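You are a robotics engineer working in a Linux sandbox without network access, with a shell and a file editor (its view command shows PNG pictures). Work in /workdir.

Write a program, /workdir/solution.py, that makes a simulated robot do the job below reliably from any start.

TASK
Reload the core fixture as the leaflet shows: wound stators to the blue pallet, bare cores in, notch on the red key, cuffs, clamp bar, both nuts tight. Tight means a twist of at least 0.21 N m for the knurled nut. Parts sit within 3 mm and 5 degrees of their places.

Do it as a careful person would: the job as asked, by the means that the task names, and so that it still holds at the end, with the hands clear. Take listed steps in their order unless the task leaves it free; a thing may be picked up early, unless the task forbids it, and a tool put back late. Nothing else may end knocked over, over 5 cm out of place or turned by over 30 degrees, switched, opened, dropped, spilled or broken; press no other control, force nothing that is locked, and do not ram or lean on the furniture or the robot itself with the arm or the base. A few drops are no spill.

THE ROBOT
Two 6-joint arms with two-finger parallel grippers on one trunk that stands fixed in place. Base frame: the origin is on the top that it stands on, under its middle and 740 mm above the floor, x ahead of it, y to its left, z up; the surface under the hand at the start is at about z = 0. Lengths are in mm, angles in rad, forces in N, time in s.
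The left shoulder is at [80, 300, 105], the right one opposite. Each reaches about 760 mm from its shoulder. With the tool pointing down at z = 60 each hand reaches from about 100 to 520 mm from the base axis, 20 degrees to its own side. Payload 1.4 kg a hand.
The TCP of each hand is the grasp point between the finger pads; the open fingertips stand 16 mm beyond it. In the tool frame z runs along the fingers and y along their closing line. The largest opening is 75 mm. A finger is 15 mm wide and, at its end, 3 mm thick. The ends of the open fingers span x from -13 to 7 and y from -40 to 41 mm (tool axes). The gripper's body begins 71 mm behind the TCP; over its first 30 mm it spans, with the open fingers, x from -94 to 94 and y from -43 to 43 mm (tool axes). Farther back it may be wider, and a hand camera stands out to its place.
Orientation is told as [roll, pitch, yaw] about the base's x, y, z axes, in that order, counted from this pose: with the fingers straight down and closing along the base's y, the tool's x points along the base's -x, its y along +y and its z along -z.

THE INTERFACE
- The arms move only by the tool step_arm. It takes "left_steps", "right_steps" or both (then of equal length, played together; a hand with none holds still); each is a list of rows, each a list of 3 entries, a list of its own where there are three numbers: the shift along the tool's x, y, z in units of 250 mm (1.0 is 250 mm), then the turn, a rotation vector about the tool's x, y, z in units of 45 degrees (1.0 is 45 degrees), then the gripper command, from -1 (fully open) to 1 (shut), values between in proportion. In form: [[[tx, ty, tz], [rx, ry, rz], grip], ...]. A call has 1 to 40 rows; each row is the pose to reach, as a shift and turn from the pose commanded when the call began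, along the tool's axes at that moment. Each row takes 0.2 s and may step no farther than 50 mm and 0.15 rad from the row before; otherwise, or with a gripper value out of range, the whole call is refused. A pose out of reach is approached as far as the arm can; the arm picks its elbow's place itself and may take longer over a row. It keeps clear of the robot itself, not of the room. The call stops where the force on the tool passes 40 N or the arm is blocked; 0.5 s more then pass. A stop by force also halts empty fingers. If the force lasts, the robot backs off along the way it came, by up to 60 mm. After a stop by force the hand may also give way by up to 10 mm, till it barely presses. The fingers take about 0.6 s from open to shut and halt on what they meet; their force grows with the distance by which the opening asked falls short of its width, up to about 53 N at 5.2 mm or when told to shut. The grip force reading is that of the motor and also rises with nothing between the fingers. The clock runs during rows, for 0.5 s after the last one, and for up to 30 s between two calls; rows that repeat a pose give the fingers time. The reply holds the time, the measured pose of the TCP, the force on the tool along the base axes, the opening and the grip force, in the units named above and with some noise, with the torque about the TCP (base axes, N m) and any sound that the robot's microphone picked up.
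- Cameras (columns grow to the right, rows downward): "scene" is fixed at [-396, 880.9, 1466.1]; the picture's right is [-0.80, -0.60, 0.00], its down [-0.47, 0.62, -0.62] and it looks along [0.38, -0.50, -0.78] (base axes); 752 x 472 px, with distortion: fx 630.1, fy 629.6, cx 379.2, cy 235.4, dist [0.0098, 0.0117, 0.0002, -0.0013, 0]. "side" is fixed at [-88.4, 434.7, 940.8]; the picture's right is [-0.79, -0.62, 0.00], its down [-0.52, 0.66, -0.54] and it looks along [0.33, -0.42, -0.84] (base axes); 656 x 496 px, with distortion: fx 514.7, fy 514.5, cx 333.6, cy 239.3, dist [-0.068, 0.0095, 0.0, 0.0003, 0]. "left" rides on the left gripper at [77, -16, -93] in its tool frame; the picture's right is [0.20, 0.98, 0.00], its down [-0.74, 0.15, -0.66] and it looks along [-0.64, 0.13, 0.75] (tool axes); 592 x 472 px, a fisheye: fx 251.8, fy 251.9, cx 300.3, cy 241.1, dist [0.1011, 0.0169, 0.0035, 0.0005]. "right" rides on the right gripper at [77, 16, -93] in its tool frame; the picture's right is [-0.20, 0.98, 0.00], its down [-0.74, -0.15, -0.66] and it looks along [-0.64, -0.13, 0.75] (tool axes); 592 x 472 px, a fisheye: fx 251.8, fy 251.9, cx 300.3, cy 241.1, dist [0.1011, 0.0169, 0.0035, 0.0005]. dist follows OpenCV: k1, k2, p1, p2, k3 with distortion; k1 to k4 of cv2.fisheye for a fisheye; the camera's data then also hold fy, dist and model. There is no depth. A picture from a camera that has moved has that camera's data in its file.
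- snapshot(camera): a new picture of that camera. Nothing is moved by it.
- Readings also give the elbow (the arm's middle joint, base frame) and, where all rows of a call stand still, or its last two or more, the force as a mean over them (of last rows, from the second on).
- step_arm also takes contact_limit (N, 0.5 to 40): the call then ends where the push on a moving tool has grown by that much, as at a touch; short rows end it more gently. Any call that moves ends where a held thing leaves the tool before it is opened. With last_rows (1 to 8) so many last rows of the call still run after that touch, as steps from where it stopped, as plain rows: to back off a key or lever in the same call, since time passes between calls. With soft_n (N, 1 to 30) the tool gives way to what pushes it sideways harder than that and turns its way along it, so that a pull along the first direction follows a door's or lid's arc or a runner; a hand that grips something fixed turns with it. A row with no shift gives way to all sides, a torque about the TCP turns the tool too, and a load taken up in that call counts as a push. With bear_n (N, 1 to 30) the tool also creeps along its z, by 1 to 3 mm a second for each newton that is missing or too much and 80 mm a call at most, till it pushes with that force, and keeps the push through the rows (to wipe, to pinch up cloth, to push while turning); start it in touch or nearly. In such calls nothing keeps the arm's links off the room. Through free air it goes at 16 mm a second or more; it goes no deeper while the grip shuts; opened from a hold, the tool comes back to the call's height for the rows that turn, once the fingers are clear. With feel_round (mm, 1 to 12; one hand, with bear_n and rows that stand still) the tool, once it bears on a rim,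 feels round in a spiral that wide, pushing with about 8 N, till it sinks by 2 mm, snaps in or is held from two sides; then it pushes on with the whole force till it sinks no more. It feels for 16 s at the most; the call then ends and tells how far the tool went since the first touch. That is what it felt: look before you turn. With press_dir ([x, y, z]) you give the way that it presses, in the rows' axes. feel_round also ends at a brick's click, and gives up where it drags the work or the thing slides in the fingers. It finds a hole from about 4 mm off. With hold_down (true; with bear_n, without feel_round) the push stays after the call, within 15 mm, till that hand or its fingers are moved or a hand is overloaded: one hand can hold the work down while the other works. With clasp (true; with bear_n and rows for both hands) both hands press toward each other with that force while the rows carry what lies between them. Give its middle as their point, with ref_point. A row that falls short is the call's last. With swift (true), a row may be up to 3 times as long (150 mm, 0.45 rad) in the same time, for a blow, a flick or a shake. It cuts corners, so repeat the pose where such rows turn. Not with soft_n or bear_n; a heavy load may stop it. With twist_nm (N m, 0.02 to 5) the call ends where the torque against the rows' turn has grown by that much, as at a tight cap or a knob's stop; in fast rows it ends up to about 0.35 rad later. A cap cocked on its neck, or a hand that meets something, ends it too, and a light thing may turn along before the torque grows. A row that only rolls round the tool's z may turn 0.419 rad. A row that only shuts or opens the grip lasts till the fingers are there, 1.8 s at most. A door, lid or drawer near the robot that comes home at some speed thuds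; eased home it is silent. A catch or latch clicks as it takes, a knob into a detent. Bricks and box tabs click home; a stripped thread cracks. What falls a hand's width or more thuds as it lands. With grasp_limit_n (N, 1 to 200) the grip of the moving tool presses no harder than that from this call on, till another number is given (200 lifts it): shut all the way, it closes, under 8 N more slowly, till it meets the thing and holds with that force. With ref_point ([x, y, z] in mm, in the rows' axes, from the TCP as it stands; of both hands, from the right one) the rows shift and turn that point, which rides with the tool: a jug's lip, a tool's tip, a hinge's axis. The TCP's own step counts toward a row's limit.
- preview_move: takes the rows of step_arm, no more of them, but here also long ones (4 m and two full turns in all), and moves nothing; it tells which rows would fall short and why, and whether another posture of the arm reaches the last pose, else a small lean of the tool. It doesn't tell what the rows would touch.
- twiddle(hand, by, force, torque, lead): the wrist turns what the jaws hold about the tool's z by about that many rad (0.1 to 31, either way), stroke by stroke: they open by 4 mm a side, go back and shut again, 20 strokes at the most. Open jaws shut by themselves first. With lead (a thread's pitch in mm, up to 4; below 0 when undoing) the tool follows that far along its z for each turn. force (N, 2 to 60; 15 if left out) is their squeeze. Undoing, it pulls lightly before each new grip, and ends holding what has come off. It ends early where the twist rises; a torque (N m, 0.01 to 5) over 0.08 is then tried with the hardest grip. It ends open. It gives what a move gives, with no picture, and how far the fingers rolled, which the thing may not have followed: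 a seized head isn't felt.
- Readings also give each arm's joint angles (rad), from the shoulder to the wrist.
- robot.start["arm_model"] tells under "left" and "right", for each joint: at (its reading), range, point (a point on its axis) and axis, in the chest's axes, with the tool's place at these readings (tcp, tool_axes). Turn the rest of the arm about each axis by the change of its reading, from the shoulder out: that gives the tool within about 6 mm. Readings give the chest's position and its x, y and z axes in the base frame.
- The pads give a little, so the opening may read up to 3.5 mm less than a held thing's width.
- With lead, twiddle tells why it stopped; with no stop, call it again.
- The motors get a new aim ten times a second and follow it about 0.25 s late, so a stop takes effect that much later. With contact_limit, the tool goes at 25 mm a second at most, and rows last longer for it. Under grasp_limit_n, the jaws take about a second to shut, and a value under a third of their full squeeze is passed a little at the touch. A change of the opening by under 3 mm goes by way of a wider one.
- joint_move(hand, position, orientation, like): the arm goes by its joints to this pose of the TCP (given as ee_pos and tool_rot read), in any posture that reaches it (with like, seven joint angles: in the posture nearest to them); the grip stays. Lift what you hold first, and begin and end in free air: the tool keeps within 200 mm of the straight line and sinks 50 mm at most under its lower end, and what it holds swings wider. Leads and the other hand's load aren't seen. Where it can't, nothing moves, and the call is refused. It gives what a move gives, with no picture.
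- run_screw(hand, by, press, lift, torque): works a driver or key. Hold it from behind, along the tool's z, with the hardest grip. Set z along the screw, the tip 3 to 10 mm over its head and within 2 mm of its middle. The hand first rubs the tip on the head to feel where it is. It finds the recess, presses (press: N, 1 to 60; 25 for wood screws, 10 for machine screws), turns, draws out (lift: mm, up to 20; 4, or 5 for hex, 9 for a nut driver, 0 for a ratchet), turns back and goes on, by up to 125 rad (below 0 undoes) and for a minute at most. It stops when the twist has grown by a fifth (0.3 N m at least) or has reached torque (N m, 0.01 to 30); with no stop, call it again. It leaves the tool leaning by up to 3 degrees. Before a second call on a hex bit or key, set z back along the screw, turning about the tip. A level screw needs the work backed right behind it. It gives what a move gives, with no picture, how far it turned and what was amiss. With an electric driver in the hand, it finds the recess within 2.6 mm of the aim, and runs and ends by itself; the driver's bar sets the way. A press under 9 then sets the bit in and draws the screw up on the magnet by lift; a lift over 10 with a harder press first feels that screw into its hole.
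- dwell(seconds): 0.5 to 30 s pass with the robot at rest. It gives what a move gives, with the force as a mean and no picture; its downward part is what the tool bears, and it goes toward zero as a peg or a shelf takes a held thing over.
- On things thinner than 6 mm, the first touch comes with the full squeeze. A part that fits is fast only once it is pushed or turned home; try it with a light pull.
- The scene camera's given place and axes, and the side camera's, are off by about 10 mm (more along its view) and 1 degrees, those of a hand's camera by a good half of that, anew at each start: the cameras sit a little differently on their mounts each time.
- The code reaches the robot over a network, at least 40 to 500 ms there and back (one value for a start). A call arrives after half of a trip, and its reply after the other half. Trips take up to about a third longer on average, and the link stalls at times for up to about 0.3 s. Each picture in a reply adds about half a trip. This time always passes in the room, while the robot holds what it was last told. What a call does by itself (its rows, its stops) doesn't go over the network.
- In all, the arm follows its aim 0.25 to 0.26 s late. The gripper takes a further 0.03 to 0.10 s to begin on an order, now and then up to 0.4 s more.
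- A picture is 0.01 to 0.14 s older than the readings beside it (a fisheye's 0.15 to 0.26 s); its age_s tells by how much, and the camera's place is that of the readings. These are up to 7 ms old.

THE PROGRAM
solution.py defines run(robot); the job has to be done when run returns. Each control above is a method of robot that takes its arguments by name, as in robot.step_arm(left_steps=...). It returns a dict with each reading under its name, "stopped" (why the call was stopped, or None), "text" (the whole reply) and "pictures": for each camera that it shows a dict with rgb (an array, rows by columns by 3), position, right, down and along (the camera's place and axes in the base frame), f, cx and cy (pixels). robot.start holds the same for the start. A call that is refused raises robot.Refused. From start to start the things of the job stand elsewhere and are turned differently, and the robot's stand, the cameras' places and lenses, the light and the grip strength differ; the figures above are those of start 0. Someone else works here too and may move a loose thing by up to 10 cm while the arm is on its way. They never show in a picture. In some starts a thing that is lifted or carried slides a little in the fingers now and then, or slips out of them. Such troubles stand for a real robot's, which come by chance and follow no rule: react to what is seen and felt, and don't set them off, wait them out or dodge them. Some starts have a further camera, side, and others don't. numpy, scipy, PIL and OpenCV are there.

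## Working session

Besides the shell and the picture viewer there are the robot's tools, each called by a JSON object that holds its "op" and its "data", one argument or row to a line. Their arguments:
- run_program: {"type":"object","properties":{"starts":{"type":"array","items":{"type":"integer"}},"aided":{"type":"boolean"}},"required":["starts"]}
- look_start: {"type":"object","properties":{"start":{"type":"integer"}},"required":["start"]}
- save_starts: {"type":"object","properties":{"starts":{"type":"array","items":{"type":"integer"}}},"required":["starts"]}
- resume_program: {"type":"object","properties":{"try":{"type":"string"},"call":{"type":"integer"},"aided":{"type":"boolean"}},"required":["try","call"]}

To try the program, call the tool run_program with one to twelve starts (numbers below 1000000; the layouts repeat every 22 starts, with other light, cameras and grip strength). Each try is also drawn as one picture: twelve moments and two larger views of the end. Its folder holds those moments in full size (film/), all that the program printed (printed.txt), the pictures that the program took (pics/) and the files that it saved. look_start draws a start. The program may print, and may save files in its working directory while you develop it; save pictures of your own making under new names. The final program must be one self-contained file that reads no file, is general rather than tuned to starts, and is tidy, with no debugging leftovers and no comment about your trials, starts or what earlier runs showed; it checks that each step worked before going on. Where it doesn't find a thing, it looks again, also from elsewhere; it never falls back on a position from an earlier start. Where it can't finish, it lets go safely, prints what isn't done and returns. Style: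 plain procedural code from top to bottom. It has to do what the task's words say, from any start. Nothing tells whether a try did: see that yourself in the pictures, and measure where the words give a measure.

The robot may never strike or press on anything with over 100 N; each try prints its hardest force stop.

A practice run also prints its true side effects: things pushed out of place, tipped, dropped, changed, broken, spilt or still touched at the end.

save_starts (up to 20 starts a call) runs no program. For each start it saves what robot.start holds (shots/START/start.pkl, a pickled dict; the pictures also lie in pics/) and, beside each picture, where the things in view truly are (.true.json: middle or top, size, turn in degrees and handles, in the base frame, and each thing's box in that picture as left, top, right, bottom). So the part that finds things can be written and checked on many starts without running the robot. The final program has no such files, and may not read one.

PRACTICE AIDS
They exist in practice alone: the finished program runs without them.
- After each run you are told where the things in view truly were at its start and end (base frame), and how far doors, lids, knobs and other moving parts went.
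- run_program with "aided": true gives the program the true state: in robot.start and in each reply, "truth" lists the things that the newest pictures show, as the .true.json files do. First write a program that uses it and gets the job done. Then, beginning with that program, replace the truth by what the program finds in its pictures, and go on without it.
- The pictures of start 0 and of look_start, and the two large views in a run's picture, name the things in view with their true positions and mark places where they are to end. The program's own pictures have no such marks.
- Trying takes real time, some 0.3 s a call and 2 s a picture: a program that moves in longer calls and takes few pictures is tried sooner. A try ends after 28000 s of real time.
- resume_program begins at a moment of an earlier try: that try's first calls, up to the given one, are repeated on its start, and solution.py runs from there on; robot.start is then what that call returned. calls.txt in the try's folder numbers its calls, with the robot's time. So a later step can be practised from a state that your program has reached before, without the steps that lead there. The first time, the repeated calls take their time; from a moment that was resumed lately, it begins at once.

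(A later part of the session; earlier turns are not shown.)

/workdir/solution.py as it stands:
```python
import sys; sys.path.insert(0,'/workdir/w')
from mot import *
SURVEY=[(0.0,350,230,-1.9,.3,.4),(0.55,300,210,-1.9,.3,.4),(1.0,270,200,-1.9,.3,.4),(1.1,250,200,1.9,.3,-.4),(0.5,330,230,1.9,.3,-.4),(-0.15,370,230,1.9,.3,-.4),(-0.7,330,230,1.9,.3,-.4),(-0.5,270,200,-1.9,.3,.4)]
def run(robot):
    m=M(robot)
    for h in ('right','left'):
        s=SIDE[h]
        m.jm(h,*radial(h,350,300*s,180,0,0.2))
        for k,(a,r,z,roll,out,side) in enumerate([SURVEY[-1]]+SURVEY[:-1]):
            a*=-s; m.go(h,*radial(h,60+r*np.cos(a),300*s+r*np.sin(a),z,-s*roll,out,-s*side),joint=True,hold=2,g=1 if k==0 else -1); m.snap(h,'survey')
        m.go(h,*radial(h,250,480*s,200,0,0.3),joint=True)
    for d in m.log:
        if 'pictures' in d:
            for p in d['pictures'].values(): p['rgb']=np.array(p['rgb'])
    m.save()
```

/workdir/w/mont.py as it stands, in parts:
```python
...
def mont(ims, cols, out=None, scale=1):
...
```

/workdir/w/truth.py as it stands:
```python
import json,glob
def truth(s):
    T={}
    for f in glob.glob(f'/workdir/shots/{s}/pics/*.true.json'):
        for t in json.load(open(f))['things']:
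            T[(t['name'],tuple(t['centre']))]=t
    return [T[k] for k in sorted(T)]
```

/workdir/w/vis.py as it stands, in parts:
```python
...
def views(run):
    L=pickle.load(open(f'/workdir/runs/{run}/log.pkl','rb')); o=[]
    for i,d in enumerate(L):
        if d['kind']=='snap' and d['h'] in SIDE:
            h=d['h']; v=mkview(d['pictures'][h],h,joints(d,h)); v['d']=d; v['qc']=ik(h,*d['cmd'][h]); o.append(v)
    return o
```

```bash
cd /workdir/w; cat geo.py f1.py cal1.py cam.py mont.py surv.py
```

```text
from vis import *; from mont import mont
from scipy.optimize import least_squares
import sys
Z=np.array([0,0,1.])
G=dict(pitch=84,ro=35.3,ri=29.8,zt=38,zp=8,px=45,py=174,rb=25.5,zl=30,rs=3.3,zs=92,
       ppx=15+0.,ppy=-270.,pp=76,pro=33,pzt=28,pa=80,pz=6)
def model(g,which='fp'):
    E=[];tubes=[]
    for k in (-1.5,-.5,.5,1.5):
        y=k*g['pitch']
        E+=[circle([0,y,g['zt']],g['ro'],72),circle([0,y,g['zp']],g['rb'],48),circle([0,y,g['zl']],g['rb'],48)]
        tubes+=[(np.array([0,y,0.]),Z,g['zp']-1,g['zl'],g['rb'],32),(np.array([0,y,0.]),Z,g['zl'],g['zt'],28.5,g['ro'])]
    for k in (-1,1):
        tubes+=[(np.array([0,k*g['pitch'],0]),Z,0,g['zs'],0,6.5)]
    a,b,z=g['px'],g['py'],g['zp']
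    E+=[line([-a,-b,z],[-a,b,z],60),line([a,-b,z],[a,b,z],60),line([-a,-b,z],[a,-b,z],20),line([-a,b,z],[a,b,z],20)]
    return np.concatenate([e[0] for e in E]),np.concatenate([e[1] for e in E]),tubes
def coarse(v,c0):
    P,T=[np.concatenate(x) for x in zip(*[circle([0,k*84,38],35.3,24) for k in (-1.5,-.5,.5,1.5)])]
    best=(-1,)
    dx,dy=np.meshgrid(np.arange(-30,31,1.5),np.arange(-36,37,1.5)); D=np.stack([dx.ravel(),dy.ravel(),0*dx.ravel()],1)
    for yaw in np.arange(-.12,.121,.02):
      for dz in (-10,-5,0,5,10):
        Q=P@rz(yaw).T+c0+[0,0,dz]; u,n=normals(v,Q[None]+D[:,None],(T@rz(yaw).T)[None])
        s=strength(v,u,n); s=(s/(s+5)*sample(v['valid'],u,cv2.INTER_NEAREST)).sum(1); j=s.argmax()
        if s[j]>best[0]: best=(s[j],yaw,D[j]+[0,0,dz])
    _,yaw,d=best
    v['t']=rz(-yaw)@(v['t']-c0-d); v['R']=rz(-yaw)@v['R']
    return best
def refine(v,g,sigs=(3,2,2,1.5,1,1)):
    P0,T0,tubes=model(g)
    for sig in sigs:
        k=~hidden(P0,v['t'],tubes); P,T=P0[k],T0[k]
        u,n,off,w=search(v,P,T,sig)
        Jc=np.stack([((project(v,P,v['t']+e[:3],rexp(e[3:]/150)@v['R'])-u)*n).sum(1)/0.01 for e in np.eye(6)*0.01],1)
        x=np.zeros(6)
        for _ in range(4):
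            W=w/(1+((off-Jc@x)/(0.4*sig))**2); x=np.linalg.solve((Jc.T*W)@Jc+np.eye(6)*0.02,(Jc.T*W)@off)
        v['t']=v['t']+x[:3]; v['R']=rexp(x[3:]/150)@v['R']
    return (W.sum()/ (sample(v['valid'],u,cv2.INTER_NEAREST).sum()+1), W.sum())
if __name__=='__main__':
  for run,yc in (('005_start0',-72),('005_start1',-75),('005_start12',-75)):
    V=views(run)[:40]; ims=[]
    for v in V:
        v['t0'],v['R0']=v['t'].copy(),v['R'].copy()
        b=coarse(v,np.array([245.,yc,0])); v['sc']=refine(v,G); print('%.2f'%v['sc'][0],end=' ')
    print()
    pickle.dump([{k:v[k] for k in ('t','R','t0','R0','q','qc','h','sc')} for v in V],open(f'/workdir/w/{run}.poses','wb'))
    if run=='005_start0':
        P,T,tubes=model(G)
        mont([draw(v,P[~hidden(P,v['t'],tubes)],1.5)[:450] for v in V[::7]],2,'/workdir/w/a.png')
from vis import *; from mont import mont
import glob
groups=[]
for s in (0,2,3,4):
    V=views(f'006_start{s}')
    groups+=[V[:4],V[4:8]]
for s in list(range(5,26))+[1,44,45]:
    d=pickle.load(open(f'../shots/{s}/start.pkl','rb'))
    for h in SIDE:
        v=mkview(d['pictures'][h],h,joints(d,h)); v['d']=d; groups.append([v])
for g in groups:
    for v in g: v['t'],v['R']=mount(v['h']); v['w']=v['d'][v['h']+'_gripper_width']; v['valid'][:]=1
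# polylines in finger frame (x, outward t, z); finger 0 is on the camera's side
L=[(0,'o',[[7,2.5,15],[7,4.5,0],[7,24,-52]]),(1,'o',[[7,2.5,15],[7,4.5,0],[7,22,-45]]),
   (0,'i',[[-17,0,0],[-37,0,-20],[-60,0,-36]]),(1,'i',[[-17,0,0],[-37,0,-20],[-60,0,-36]]),
   (0,'t',[[7,0.3,16],[7,2,16]]),(1,'t',[[7,0.3,16],[7,2,16]]),(0,'b',[[7,25,-56],[-5,25,-67]]),(1,'b',[[7,23,-48],[7,25,-62]])]
X=np.concatenate([np.array(l[2],float) for l in L]); X0=X.copy()
def pts(X,v):
    P=[];T=[];k=0
    for f,kind,vs in L:
        sg=-SIDE[v['h']]*(1-2*f); A=X[k:k+len(vs)].copy(); k+=len(vs); A[:,1]=sg*(A[:,1]+v['w']/2)
        if kind=='i' and v['w']<40: continue
        if kind=='b' and (v['w']<70 or f==0): continue
        for a,b in zip(A,A[1:]):
            p,t=line(a,b,3 if kind=='t' else 12); P.append(p); T.append(t)
    return np.concatenate(P),np.concatenate(T)
def tip(v):
    o=[]
    for f in (0,1):
        sg=-SIDE[v['h']]*(1-2*f); o.append(project(v,np.array([7,sg*(v['w']/2+1),16.])))
    return o
def cjac(v,P,u,n): return np.stack([((project(v,P,v['t']+e[:3],rexp(e[3:]/150)@v['R'])-u)*n).sum(1)/0.01 for e in np.eye(6)*0.01],1)
# coarse mount by grid
def coarse(g):
    D=np.stack(np.meshgrid(*[np.arange(-12,12.1,1)]*3),-1).reshape(-1,3); sc=0
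    for v in g:
        P,T=pts(X,v); P,T=P[::2],T[::2]; u,n=normals(v,P,T); s=strength(v,project(v,P[None]-D[:,None]),n[None]); sc=sc+(s/(s+10)).sum(1)
    d=D[np.argmax(sc-0.002*len(g)*(D**2).sum(1))]
    for v in g: v['t']=v['t']+d
def step(groups,sig,geo=True):
    global X
    H=np.zeros((X.size,X.size)); b=np.zeros(X.size); keep=[]; rs=[]
    for g in groups:
        Jc=[];Jg=[];O=[];W=[]
        for v in g:
            P,T=pts(X,v); u,n,off,w=search(v,P,T,sig); w=w/(1+(off/(0.4*sig))**2)
            Jc.append(cjac(v,P,u,n)); O.append(off); W.append(w)
            Jg.append(np.stack([((project(v,pts(X+e.reshape(X.shape),v)[0])-u)*n).sum(1)/.01 for e in np.eye(X.size)*.01],1))
        Jc,Jg,O,W=map(np.concatenate,(Jc,Jg,O,W)); v=g[0]; t0,R0_=mount(v['h']); x0=np.r_[v['t']-t0,rvec(v['R']@R0_.T)*150]
        pr=np.r_[[1/25]*3,[1/1.5**2]*3]*0.5
        Hc=(Jc.T*W)@Jc+np.diag(pr); bc=(Jc.T*W)@O-pr*x0; C=(Jc.T*W)@Jg
        H+=(Jg.T*W)@Jg-C.T@np.linalg.solve(Hc,C); b+=(Jg.T*W)@O-C.T@np.linalg.solve(Hc,bc); keep.append((Hc,bc,C)); rs.append((np.sqrt((W*O*O).sum()/W.sum()),W.mean()))
    dx=np.linalg.solve(H+np.eye(X.size)*0.05,b-0.05*(X-X0).ravel())*geo
    X=X+dx.reshape(X.shape)
    for g,(Hc,bc,C) in zip(groups,keep):
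        x=np.linalg.solve(Hc,bc-C@dx)
        for v in g: v['t']=v['t']+x[:3]; v['R']=rexp(x[3:]/150)@v['R']
    print(sig,np.mean(rs,0))
for g in groups[:8]: coarse(g)
for sig in (6,6,5,4,3,3,2,2,1.5,1): step(groups[:8],sig)
for g in groups[8:]: coarse(g)
for sig in (3,2): step(groups,sig,False)
for sig in (2,2,1.5,1,1,1): step(groups,sig)
k=0
for f,kind,vs in L: print(f,kind,X[k:k+len(vs)].round(1).tolist()); k+=len(vs)
E=np.array([np.r_[g[0]['t']-mount(g[0]['h'])[0],rvec(g[0]['R']@mount(g[0]['h'])[1].T)*57.3] for g in groups]); print(E[:8]); print(E.mean(0),E.std(0))
mont([draw(v,pts(X,v)[0],2)[340:800,200:1040] for v in (groups[0][0],groups[1][0],groups[2][3],groups[9][0])],2,'a.png')
from vis import *
D=pickle.load(open('cal0.pkl','rb'))
def skew(a): return np.array([[0,-a[2],a[1]],[a[2],0,-a[0]],[-a[1],a[0],0]])
def grav(h,q):
    p,R,O,A=fk(h,q,True)
    ms=[(1,(O[1]+O[2])/2,1.4),(2,(O[2]+O[3])/2,1.0),(3,(O[3]+O[4])/2,.45),(4,O[4]+R[:,2]*20,.4),(5,O[4]+R[:,2]*75,.7)]
    return np.array([sum(np.cross(c-O[j],[0,0,-9.81*m])@A[j] for k,c,m in ms if k>=j)/1000 for j in range(6)])
for run,V in D.items():
  V=[v for v in V if v['sc'][0]>0.36]
  for v in V: v['g']=grav(v['h'],v['q']); v['b']=np.clip((v['q']-v['qc'])/0.004,-1,1)
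  for mode in ('','b','gb','gbs'):
    x=np.r_[245,-80,0,np.zeros(60)]; W=np.ones((len(V),1))
    for it in range(6):
      Js=[];rs=[];Q=[]
      for v in V:
        h=v['h']; o=3+30*int(h=='left'); y=x[o:o+30]
        F=[np.ones(6),v['g']*('g' in mode),v['b']*('b' in mode),np.tanh(v['g']/.05)*('s' in mode)]
        q=v['q']+y[:6]+y[12:18]*F[1]+y[18:24]*F[2]+y[24:]*F[3]
        p,R,O,A=fk(h,q,True); mt,mR=mount(h); t=p+R@(mt+y[6:9]); Rc=R@rexp(y[9:12])@mR
        tm=rz(x[2])@v['t']+[x[0],x[1],0]; Rm=rz(x[2])@v['R']; foc=t+[0,0,-150]
        w=rvec(Rm@Rc.T); r=np.r_[tm-t+np.cross(w,foc-t),w*150]
        Jq=np.vstack([np.cross(A,foc-O).T,A.T*150]); J=np.zeros((6,63))
        J[:,o:o+6]=Jq; J[:,o+12:o+18]=Jq*F[1]; J[:,o+18:o+24]=Jq*F[2]; J[:,o+24:o+30]=Jq*F[3]
        J[:3,o+6:o+9]=R; J[:3,o+9:o+12]=-skew(foc-t)@R; J[3:,o+9:o+12]=R*150
        J[0,0]=J[1,1]=-1; J[:3,2]=-np.cross([0,0,1],foc-[x[0],x[1],0]); J[5,2]=-150
        Js.append(J); rs.append(r); Q.append(np.linalg.solve(Jq,r))
      Js=np.array(Js); rs=np.array(rs)
      if it>1: W=1/(1+(rs**2).sum(1,keepdims=True)/4)
      pr=np.r_[0,0,1e6,np.tile(np.r_[[300]*6,[.05]*3,[3e3]*3,[1e4]*18],2)]; pr[0]=1; x0=np.r_[245,-80,np.zeros(61)]
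      A_=(Js*np.sqrt(W)[...,None]).reshape(-1,63); b_=(rs*np.sqrt(W)).ravel()
      x=x+np.linalg.solve(A_.T@A_+np.diag(pr),A_.T@b_-pr*(x-x0))
    print(run,len(V),mode,x[:3],'res',np.median(abs(rs),0)*1.48*[1,1,1,.38,.38,.38],'q',np.median(np.abs(Q),0)*1480)
    if mode in('gbs','b'):
      for y in x[3:].reshape(2,-1): print('   off',(y[:6]*1000).round(),'mt',y[6:9].round(1),(y[9:12]*1000).round(),'b',(y[18:24]*1000).round(1),*(('g',(y[12:18]*1000).round(1),'s',(y[24:]*1000).round()) if 'g' in mode else ()))
print(np.array([v['g'] for v in V[:4]]))
import numpy as np, cv2, json, pickle
def project(c,P):
    P=np.asarray(P,float)
    R=np.array([c['right'],c['down'],c['along']],float)
    q=(P-np.array(c['position']))@R.T
    d=c['dist']
    if c['model']=='fisheye':
        r=np.hypot(q[...,0],q[...,1])+1e-9; t=np.arctan2(r,q[...,2]); t2=t*t
        s=t*(1+t2*(d[0]+t2*(d[1]+t2*(d[2]+t2*d[3]))))/r
        x,y=q[...,0]*s,q[...,1]*s
    else:
        a,b=q[...,0]/q[...,2],q[...,1]/q[...,2]; r2=a*a+b*b
        k=1+r2*(d[0]+r2*(d[1]+r2*d[4]))
        x=a*k+2*d[2]*a*b+d[3]*(r2+2*a*a); y=b*k+d[2]*(r2+2*b*b)+2*d[3]*a*b
    return np.stack([c['f']*x+c['cx'],c['fy']*y+c['cy']],-1)
def load(f):
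    c=json.load(open(f+'.json')); c['bgr']=cv2.imread(f+'.png'); return c
def top(c,x0=0,x1=650,y0=-650,y1=650,z=0,s=0.5):
    X,Y=np.meshgrid(np.arange(x1,x0,-1/s),np.arange(y1,y0,-1/s),indexing='ij')
    uv=project(c,np.stack([X,Y,X*0+z],-1)).astype(np.float32)
    return cv2.remap(c['bgr'],uv[...,0],uv[...,1],cv2.INTER_LINEAR)
def grid(im,x1,y1,s,step=20):
    im=im.copy(); H,W=im.shape[:2]
    for x in range(int(x1)//step*step,int(x1-H/s),-step):
        v=int((x1-x)*s); cv2.line(im,(0,v),(12,v),(0,255,0),1); cv2.putText(im,str(x),(14,v+4),0,0.4,(0,255,0),1)
        for y in range(int(y1)//step*step,int(y1-W/s),-step): cv2.circle(im,(int((y1-y)*s),v),1,(0,255,0),-1)
    for y in range(int(y1)//step*step,int(y1-W/s),-step):
        u=int((y1-y)*s); cv2.line(im,(u,0),(u,12),(0,255,0),1); cv2.putText(im,str(y),(u-12,24),0,0.4,(0,255,0),1)
    return im
import cv2, numpy as np, sys, pickle, json
def mont(ims, cols, out=None, scale=1):
    h=max(i.shape[0] for i in ims); w=max(i.shape[1] for i in ims)
    rows=(len(ims)+cols-1)//cols
    M=np.zeros((rows*h,cols*w,3),np.uint8)
    for k,i in enumerate(ims):
        M[k//cols*h:k//cols*h+i.shape[0],k%cols*w:k%cols*w+i.shape[1]]=i
    if scale!=1: M=cv2.resize(M,None,fx=scale,fy=scale,interpolation=cv2.INTER_CUBIC if scale>1 else cv2.INTER_AREA)
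    if out: cv2.imwrite(out,M)
    return M
from vis import *; from mot import radial
d=pickle.load(open('../shots/0/start.pkl','rb'))
h='right'; v=mkview(d['pictures'][h],h,joints(d,h)); valid=cv2.erode(v['valid'],np.ones((3,3)))
X,Y=np.meshgrid(np.arange(0,641,20),np.arange(-620,61,20)); P=np.stack([X.ravel(),Y.ravel(),X.ravel()*0+20.],1)
rad=np.hypot(P[:,0]-60,P[:,1]+300); P=P[(rad<590)&(rad>85)&(np.hypot(P[:,0],P[:,1])>90)&~((P[:,0]<70)&(P[:,1]<-170))]
mt,mR=mount(h); C=[]
def cover(p,R):
    t=p+R@mt; Rc=R@mR; ok=np.ones(len(P),bool)
    for o in ([30,0,0],[-30,0,0],[0,30,0],[0,-30,0]): ok&=sample(valid,project(v,P+o,t,Rc),cv2.INTER_NEAREST)>0
    D=P-t; L=np.linalg.norm(D,axis=1); c=-D[:,2]/L
    return ok*np.clip((252/L*c-0.25)/0.35,0,1)
for a in np.arange(-1.0,1.81,0.2):
  for r in range(130,460,40):
    for roll in np.arange(-1.9,1.91,0.475):
      for out in (0,.15,.3,.5):
        for side in (-.4,0,.4):
          x,y=60+r*np.cos(a),-300+r*np.sin(a)
          for z in (230,200,170,150,135):
            p,R=radial(h,x,y,z,roll,out,side); q=ik(h,p,R)
            if ok(q,.08): break
          else: continue
          B=p+np.array([[-94,40,-55],[-94,-40,-55],[90,0,-90],[-44,0,-166]])@R.T
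          if max(B[:,0].max(),p[0])>480 or min(np.hypot(B[:,0],B[:,1]).min(),np.hypot(x,y))<150 or B[:,1].max()>60: continue
          C.append((np.round([a,r,z,roll,out,side],2),cover(p,R),q))
A=np.array([c[1] for c in C]); print(A.shape)
for n in (4,5,6):
  best=None
  for seed in range(6):
    rng=np.random.default_rng(seed); S=list(rng.integers(len(C),size=n))
    for it in range(6):
        for k in range(n):
            o=A[S[:k]+S[k+1:]]; cur=o.max(0); M=np.maximum(A,cur); S[k]=(np.sqrt(M).sum(1)+0.15*np.minimum(A,cur).sum(1)).argmax()
    M=A[S].max(0); sc=np.sqrt(M).mean()
    if best is None or sc>best[0]: best=(sc,list(S),M)
  print(n,best[0],(best[2]<0.3).mean(),(np.sort(A[best[1]],0)[-2]>.3).mean())
  for k in sorted(best[1],key=lambda k:C[k][0][0]): print('  ',C[k][0].tolist(),C[k][2])
  print(P[best[2]<0.2][:,:2].astype(int).tolist()[:30])
```

View /workdir/start0/pics/000_scene.png

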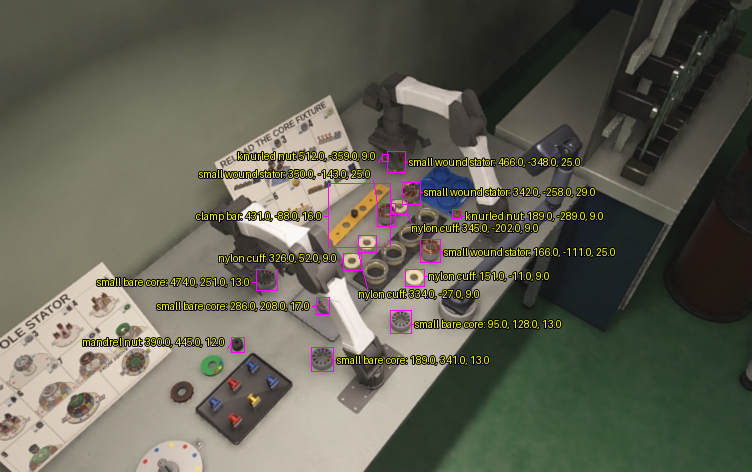

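View /workdir/start0/pics/000_right.png

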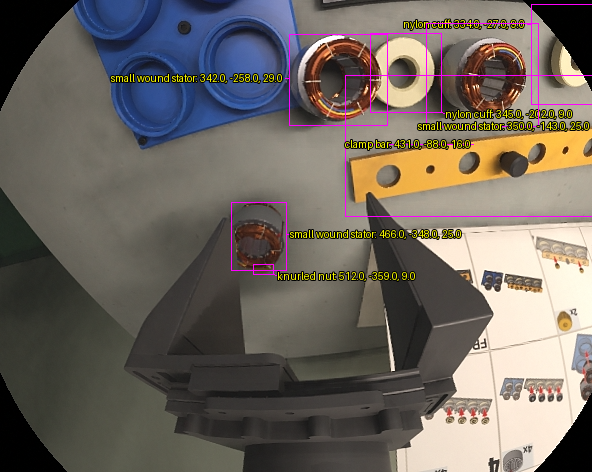

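```bash
cd /workdir/w; python3 -c "
from truth import truth
import json
t=truth(0); print(json.dumps(t[0]))
ab={'small wound stator':'S','small bare core':'C','nylon cuff':'U','knurled nut':'N','clamp bar':'B'}
for s in range(22):
    o=[]
    for t in truth(s):
        if t['name'] in ab:
            c=t['centre']; o.append('%s(%d,%d,%d%s)'%(ab[t['name']],c[0],c[1],c[2],(' t%d'%t['tilt']) if t.get('tilt',0)>3 else ''))
    print(s,' '.join(o))
"
```

```text
{"name": "clamp bar", "centre": [431.0, -88.0, 16.0], "size": [320.0, 44.0, 32.0], "yaw": -88.0, "tilt": 0, "foot_top_z": [0.0, 32.0], "box": [-32, 112, 112, 200]}
0 B(431,-88,16) N(189,-289,9) N(512,-359,9) U(151,-11,9) U(326,52,9) U(334,-27,9) U(345,-202,9) C(95,128,13) C(189,341,13) C(286,208,17) C(474,251,13) S(166,-111,25) S(342,-258,29 t13) S(350,-143,25) S(466,-348,25)
1 B(430,-80,16) N(297,-267,9 t4) N(359,-206,9) U(154,-17,9) U(333,-33,9) U(375,-292,9 t4) U(482,147,9) C(258,179,17) C(283,264,17) C(336,50,13) C(473,235,13) S(161,182,29) S(308,-31,41) S(319,-127,25) S(381,-368,29 t11)
2 B(427,-74,16) N(124,-205,9) N(459,-449,9) U(334,-156,9) U(348,-75,9) U(374,79,9) U(573,-303,9) C(155,354,13) C(161,-123,13) C(283,159,17) C(441,176,13) S(178,147,32 t21) S(245,-38,43) S(337,-2,28 t90) S(356,-210,25)
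3 B(448,-68,16) N(352,-24,9) N(362,-170,9) U(177,-266,9) U(320,-103,9) U(325,55,9) U(454,-309,13 t20) C(51,118,13) C(168,1,13) C(405,280,13) C(429,185,13) S(297,266,29) S(325,50,42) S(412,-292,31 t20) S(438,-417,25)
4 B(446,-93,16) N(138,-219,9) N(379,-445,9) U(128,-62,9) U(322,-186,9) U(348,-44,9) U(444,185,9) C(69,145,13) C(207,339,13) C(267,170,17) C(347,29,13) S(101,-12,25) S(306,-93,31 t17) S(403,-312,25) S(503,-352,25)
5 B(438,26,16) N(371,-286,9) N(524,-251,9) U(74,-77,9) U(316,-29,9) U(343,-115,9) U(358,98,9) C(133,184,13) C(280,466,13) C(425,434,13) C(437,266,13) S(163,426,25) S(315,65,34 t53) S(319,319,29) S(435,-196,25)
6 B(467,-36,16) N(143,-118,9) N(609,-236,9) U(258,-445,9) U(316,4,11 t10) U(346,97,9) U(349,-183,9) C(82,90,13) C(250,388,13) C(405,210,13) C(421,315,13) S(166,-3,25) S(297,-26,38 t9) S(310,-117,30 t15) S(420,-295,25)
7 B(456,-173,16) N(330,-325,9) N(434,-502,9) U(172,-370,9) U(334,-75,9) U(350,-161,13 t23) U(471,164,9) C(92,-88,13) C(132,131,13) C(229,99,17) C(425,50,13) S(274,203,25) S(324,-206,25) S(395,-112,28 t90) S(444,-577,28 t90)
8 B(475,2,16) N(358,155,12 t38) N(432,-210,9) U(171,-13,9) U(320,-44,9) U(335,227,9) U(377,45,9) C(145,459,13) C(189,326,13) C(291,344,17) C(435,249,13) S(160,197,25) S(245,162,43) S(315,-44,42) S(323,163,34 t36)
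9 B(380,70,16) N(132,-61,9) N(284,-90,9) U(107,82,9) U(284,136,9) U(406,-266,9) U(434,374,9) C(21,127,13) C(89,468,13) C(180,300,17) C(454,281,13) S(130,-4,30 t15) S(298,-13,25) S(299,292,34 t14) S(378,-151,25)
10 B(446,-193,16) N(315,-240,9) N(424,-428,9) U(164,-219,9) U(342,-173,9) U(354,-324,12 t19) U(465,111,9) C(97,-101,13) C(131,188,13) C(144,-9,13) C(245,43,17) S(147,81,25) S(310,-80,30 t15) S(336,-280,31 t19) S(379,-464,29 t12)
11 B(469,72,16) N(427,-249,9) N(573,-110,9) U(154,285,9) U(173,90,9) U(333,232,9) U(349,-57,9 t4) C(136,186,13) C(256,432,17) C(354,472,17) C(433,307,13) S(156,-27,25) S(188,514,25) S(339,164,25) S(378,-10,25)
12 B(426,-73,16) N(185,-212,9) N(314,-243,9) U(135,-141,9) U(320,-85,9) U(332,56,9) U(446,-367,9) C(58,107,13) C(130,6,13) C(322,204,17) C(474,152,13) S(247,123,36 t21) S(305,1,31 t18) S(308,-172,30 t16) S(403,-304,25)
13 B(452,-100,16) N(443,-439,9) N(481,-331,9) U(115,-142,9) U(351,-135,9) U(356,52,9) U(361,-41,13 t22) C(106,173,13) C(160,294,13) C(335,242,17) C(429,195,17) S(148,4,25) S(311,-215,30 t14) S(314,-38,31 t19) S(397,-336,25)
14 B(447,-209,16) N(347,-351,9) N(509,-461,9) U(166,-183,9) U(170,-259,9) U(320,-185,13 t23) U(320,-68,9) C(105,114,13) C(244,47,17) C(339,215,13) C(441,26,13) S(145,18,25) S(280,-370,38 t7) S(316,-145,32 t23) S(486,-493,33 t26)
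15 B(430,70,16) N(408,-235,11 t27) N(485,143,9) U(144,82,9) U(334,190,9) U(359,144,9) U(361,-91,13 t24) C(230,390,17) C(325,289,17) C(331,519,13) C(492,306,13) S(128,159,28 t90) S(320,-77,31 t20) S(340,81,25) S(382,-260,33 t27)
16 B(430,20,16) N(181,-56,9) N(377,-345,9) U(106,140,9) U(320,-141,9) U(329,-59,9) U(472,266,9) C(103,41,13) C(255,468,13) C(292,247,17) C(468,364,13) S(147,-77,32 t25) S(165,231,25) S(330,95,25) S(357,-337,42)
17 B(453,69,16) N(385,-288,9) N(412,-131,9) U(173,-142,9) U(310,-84,10 t7) U(316,101,9) U(431,343,9) C(97,167,13) C(197,441,13) C(291,462,13) C(340,314,17) S(161,1,25) S(246,241,33 t13) S(306,15,31 t18) S(349,-24,25)
18 B(430,-80,16) N(172,-59,9) N(377,-297,9) U(348,-197,9) U(364,-29,9) U(377,-441,9 t4) U(497,128,9) C(113,76,13) C(297,354,13) C(331,156,17) C(355,54,13) S(182,-235,30 t16) S(330,-143,25) S(354,-24,42) S(447,-283,25)
19 B(454,155,16) N(376,-225,9) N(480,-219,9) U(143,-8,9) U(144,190,9) U(342,59,9) U(381,-87,9) C(98,492,13) C(177,341,13) C(203,572,13) C(498,435,13) S(161,94,25) S(302,-46,31 t17) S(310,128,30 t15) S(446,-102,25)
20 B(446,-67,16) N(316,-115,9) N(405,-342,9) U(83,-123,9) U(349,28,9) U(435,152,9) U(545,-242,9) C(144,155,13) C(170,49,13) C(308,236,17) C(431,259,13) S(308,161,29) S(319,82,28 t90) S(328,-246,25) S(356,-81,25)
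21 B(426,-136,16) N(185,-332,9) N(416,-417,9) U(123,-123,9) U(342,-223,9) U(342,-135,9) U(372,-266,9) C(68,147,13) C(246,92,17) C(327,-53,13) C(526,127,13) S(154,-25,25) S(321,-347,25) S(402,-496,25) S(437,84,25)
```

```bash
cd /workdir/w; python3 -c "
from vis import *; from mont import mont
V=views('007_start112')
mont([v['img'][...,::-1] for v in V[1:7]],3,'a.png')
"
```

```text
(no output)
```

View /workdir/w/a.png

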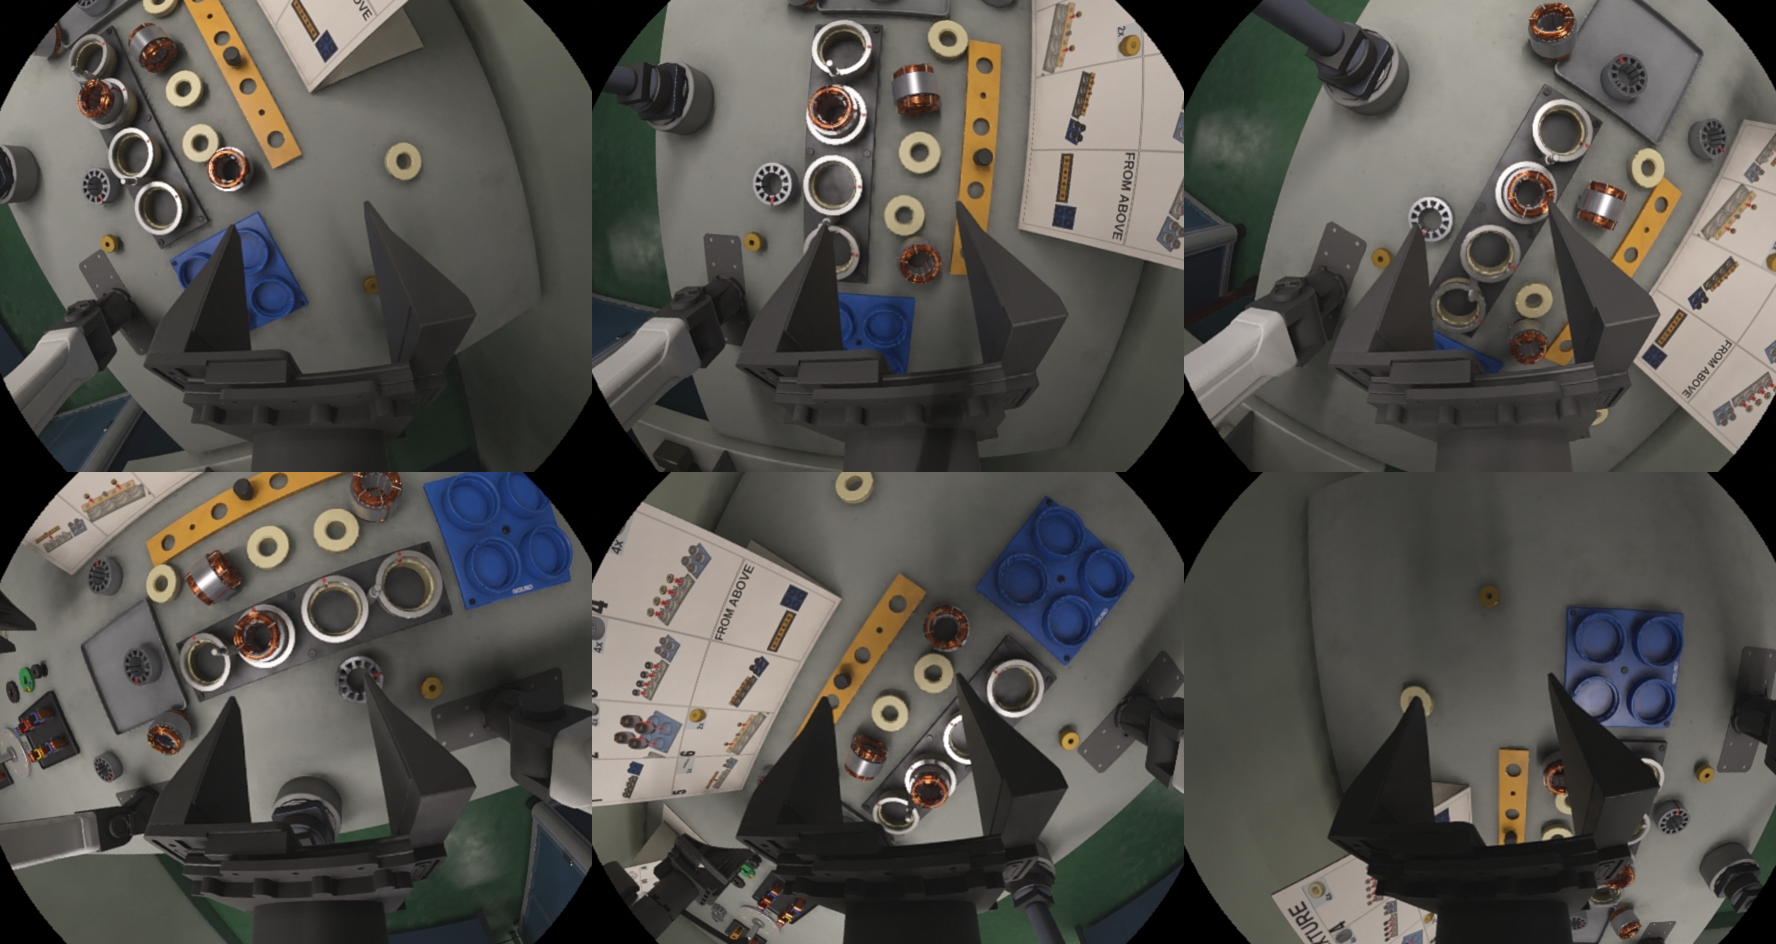

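```bash
cd /workdir; ls runs/003_start0 runs/003_start0/pics runs/004_start15/pics pics; cat runs/003_start0/solution.py
```

```text
pics:

runs/003_start0:
calls.txt
film
film.png
pics
printed.txt
solution.py

runs/003_start0/pics:
000_left.json
000_left.png
000_right.json
000_right.png
000_scene.json
000_scene.png
000_side.json
000_side.png
002_right.json
002_right.png
004_right.json
004_right.png
006_right.json
006_right.png
009_right.json
009_right.png
011_right.json
011_right.png
014_right.json
014_right.png
016_right.json
016_right.png
018_right.json
018_right.png
021_right.json
021_right.png
024_right.json
024_right.png
027_right.json
027_right.png
030_left.json
030_left.png
033_left.json
033_left.png
035_left.json
035_left.png
037_left.json
037_left.png
040_left.json
040_left.png

runs/004_start15/pics:
000_left.json
000_left.png
000_right.json
000_right.png
000_scene.json
000_scene.png
000_side.json
000_side.png
import numpy as np, time, os, sys
from scipy.spatial.transform import Rotation as Rot
R0=np.diag([-1.,1,-1])
def rmat(rpy): return Rot.from_euler('xyz',rpy).as_matrix()@R0
def run(robot):
    print(os.getcwd(), os.cpu_count(), [m for m in dir(robot) if not m.startswith('_')])
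    cmd={h:(np.array(robot.start[h+'_ee_pos']),rmat(robot.start[h+'_tool_rot'])) for h in ('left','right')}
    def go(h,p,rpy,g=-1,hold=2):
        p0,Ra=cmd[h]; p=np.array(p,float); Rb=rmat(rpy)
        d=Ra.T@(p-p0); rv=Rot.from_matrix(Ra.T@Rb).as_rotvec()
        n=int(max(1,np.ceil(np.linalg.norm(d)/35),np.ceil(np.linalg.norm(rv)/0.14)))
        rows=[[list(d*min(k,n)/n/250),list(rv*min(k,n)/n/(np.pi/4)),g] for k in range(1,n+1+hold)]
        t=time.time()
        r=robot.step_arm(**{h+'_steps':rows})
        cmd[h]=(p,Rb)
        print(h,p,rpy,'->',r[h+'_ee_pos'],r[h+'_tool_rot'],r[h+'_contact_force'],r['stopped'],list(r['pictures']),'%.1f'%(time.time()-t))
        return r
    def snap(c):
        t=time.time(); r=robot.snapshot(camera=c); print('snap',c,list(r['pictures']),'%.1f'%(time.time()-t)); return r
    r=go('right',[300,-300,200],[0,0,0]); print(r['text']); print(r.keys())
    r=snap('right'); print(r['text'])
    go('right',[300,-120,200],[0,0,0]); snap('right')
    go('right',[300,-120,110],[0,0,0]); snap('right')
    go('right',[250,-120,90],[0,0,0]); snap('right')
    go('right',[250,-120,90],[0,0,1.2]); snap('right')
    go('right',[250,-120,120],[0,0,0],g=1); snap('right')
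    go('right',[350,-60,200],[0,-0.7,0]); snap('right')
    go('right',[450,-60,180],[0,-0.5,0]); snap('right')
    go('right',[450,40,180],[0,-0.5,0]); snap('right')
    go('right',[350,-100,200],[0,0,0])
    go('right',[300,-360,120],[0,0,0]); snap('right')
    go('right',[260,-380,70],[0,0,0]); snap('right')
    go('right',[300,-200,150],[0,0,0])
    go('left',[300,200,90],[0,0,0]); snap('left')
    go('left',[330,60,70],[0,0,0]); snap('left')
    go('left',[330,100,200],[0,0,-1.57]); snap('left')
    go('left',[330,50,200],[0.6,0,-1.57]); snap('left')
    go('left',[330,50,200],[-0.6,0,-1.57]); snap('left')
```

```bash
cd /workdir/w; python3 -c "
from mont import mont; import cv2
f=lambda n:cv2.imread('../runs/003_start0/pics/%s.png'%n)
mont([f('016_right')[::-1,::-1],f('018_right')[::-1,::-1],f('021_right')[::-1,::-1],f('040_left')],2,'a.png',1.6)
mont([f('009_right'),f('011_right'),f('027_right'),f('033_left')],2,'b.png',1.6)
"
```

```text
(no output)
```

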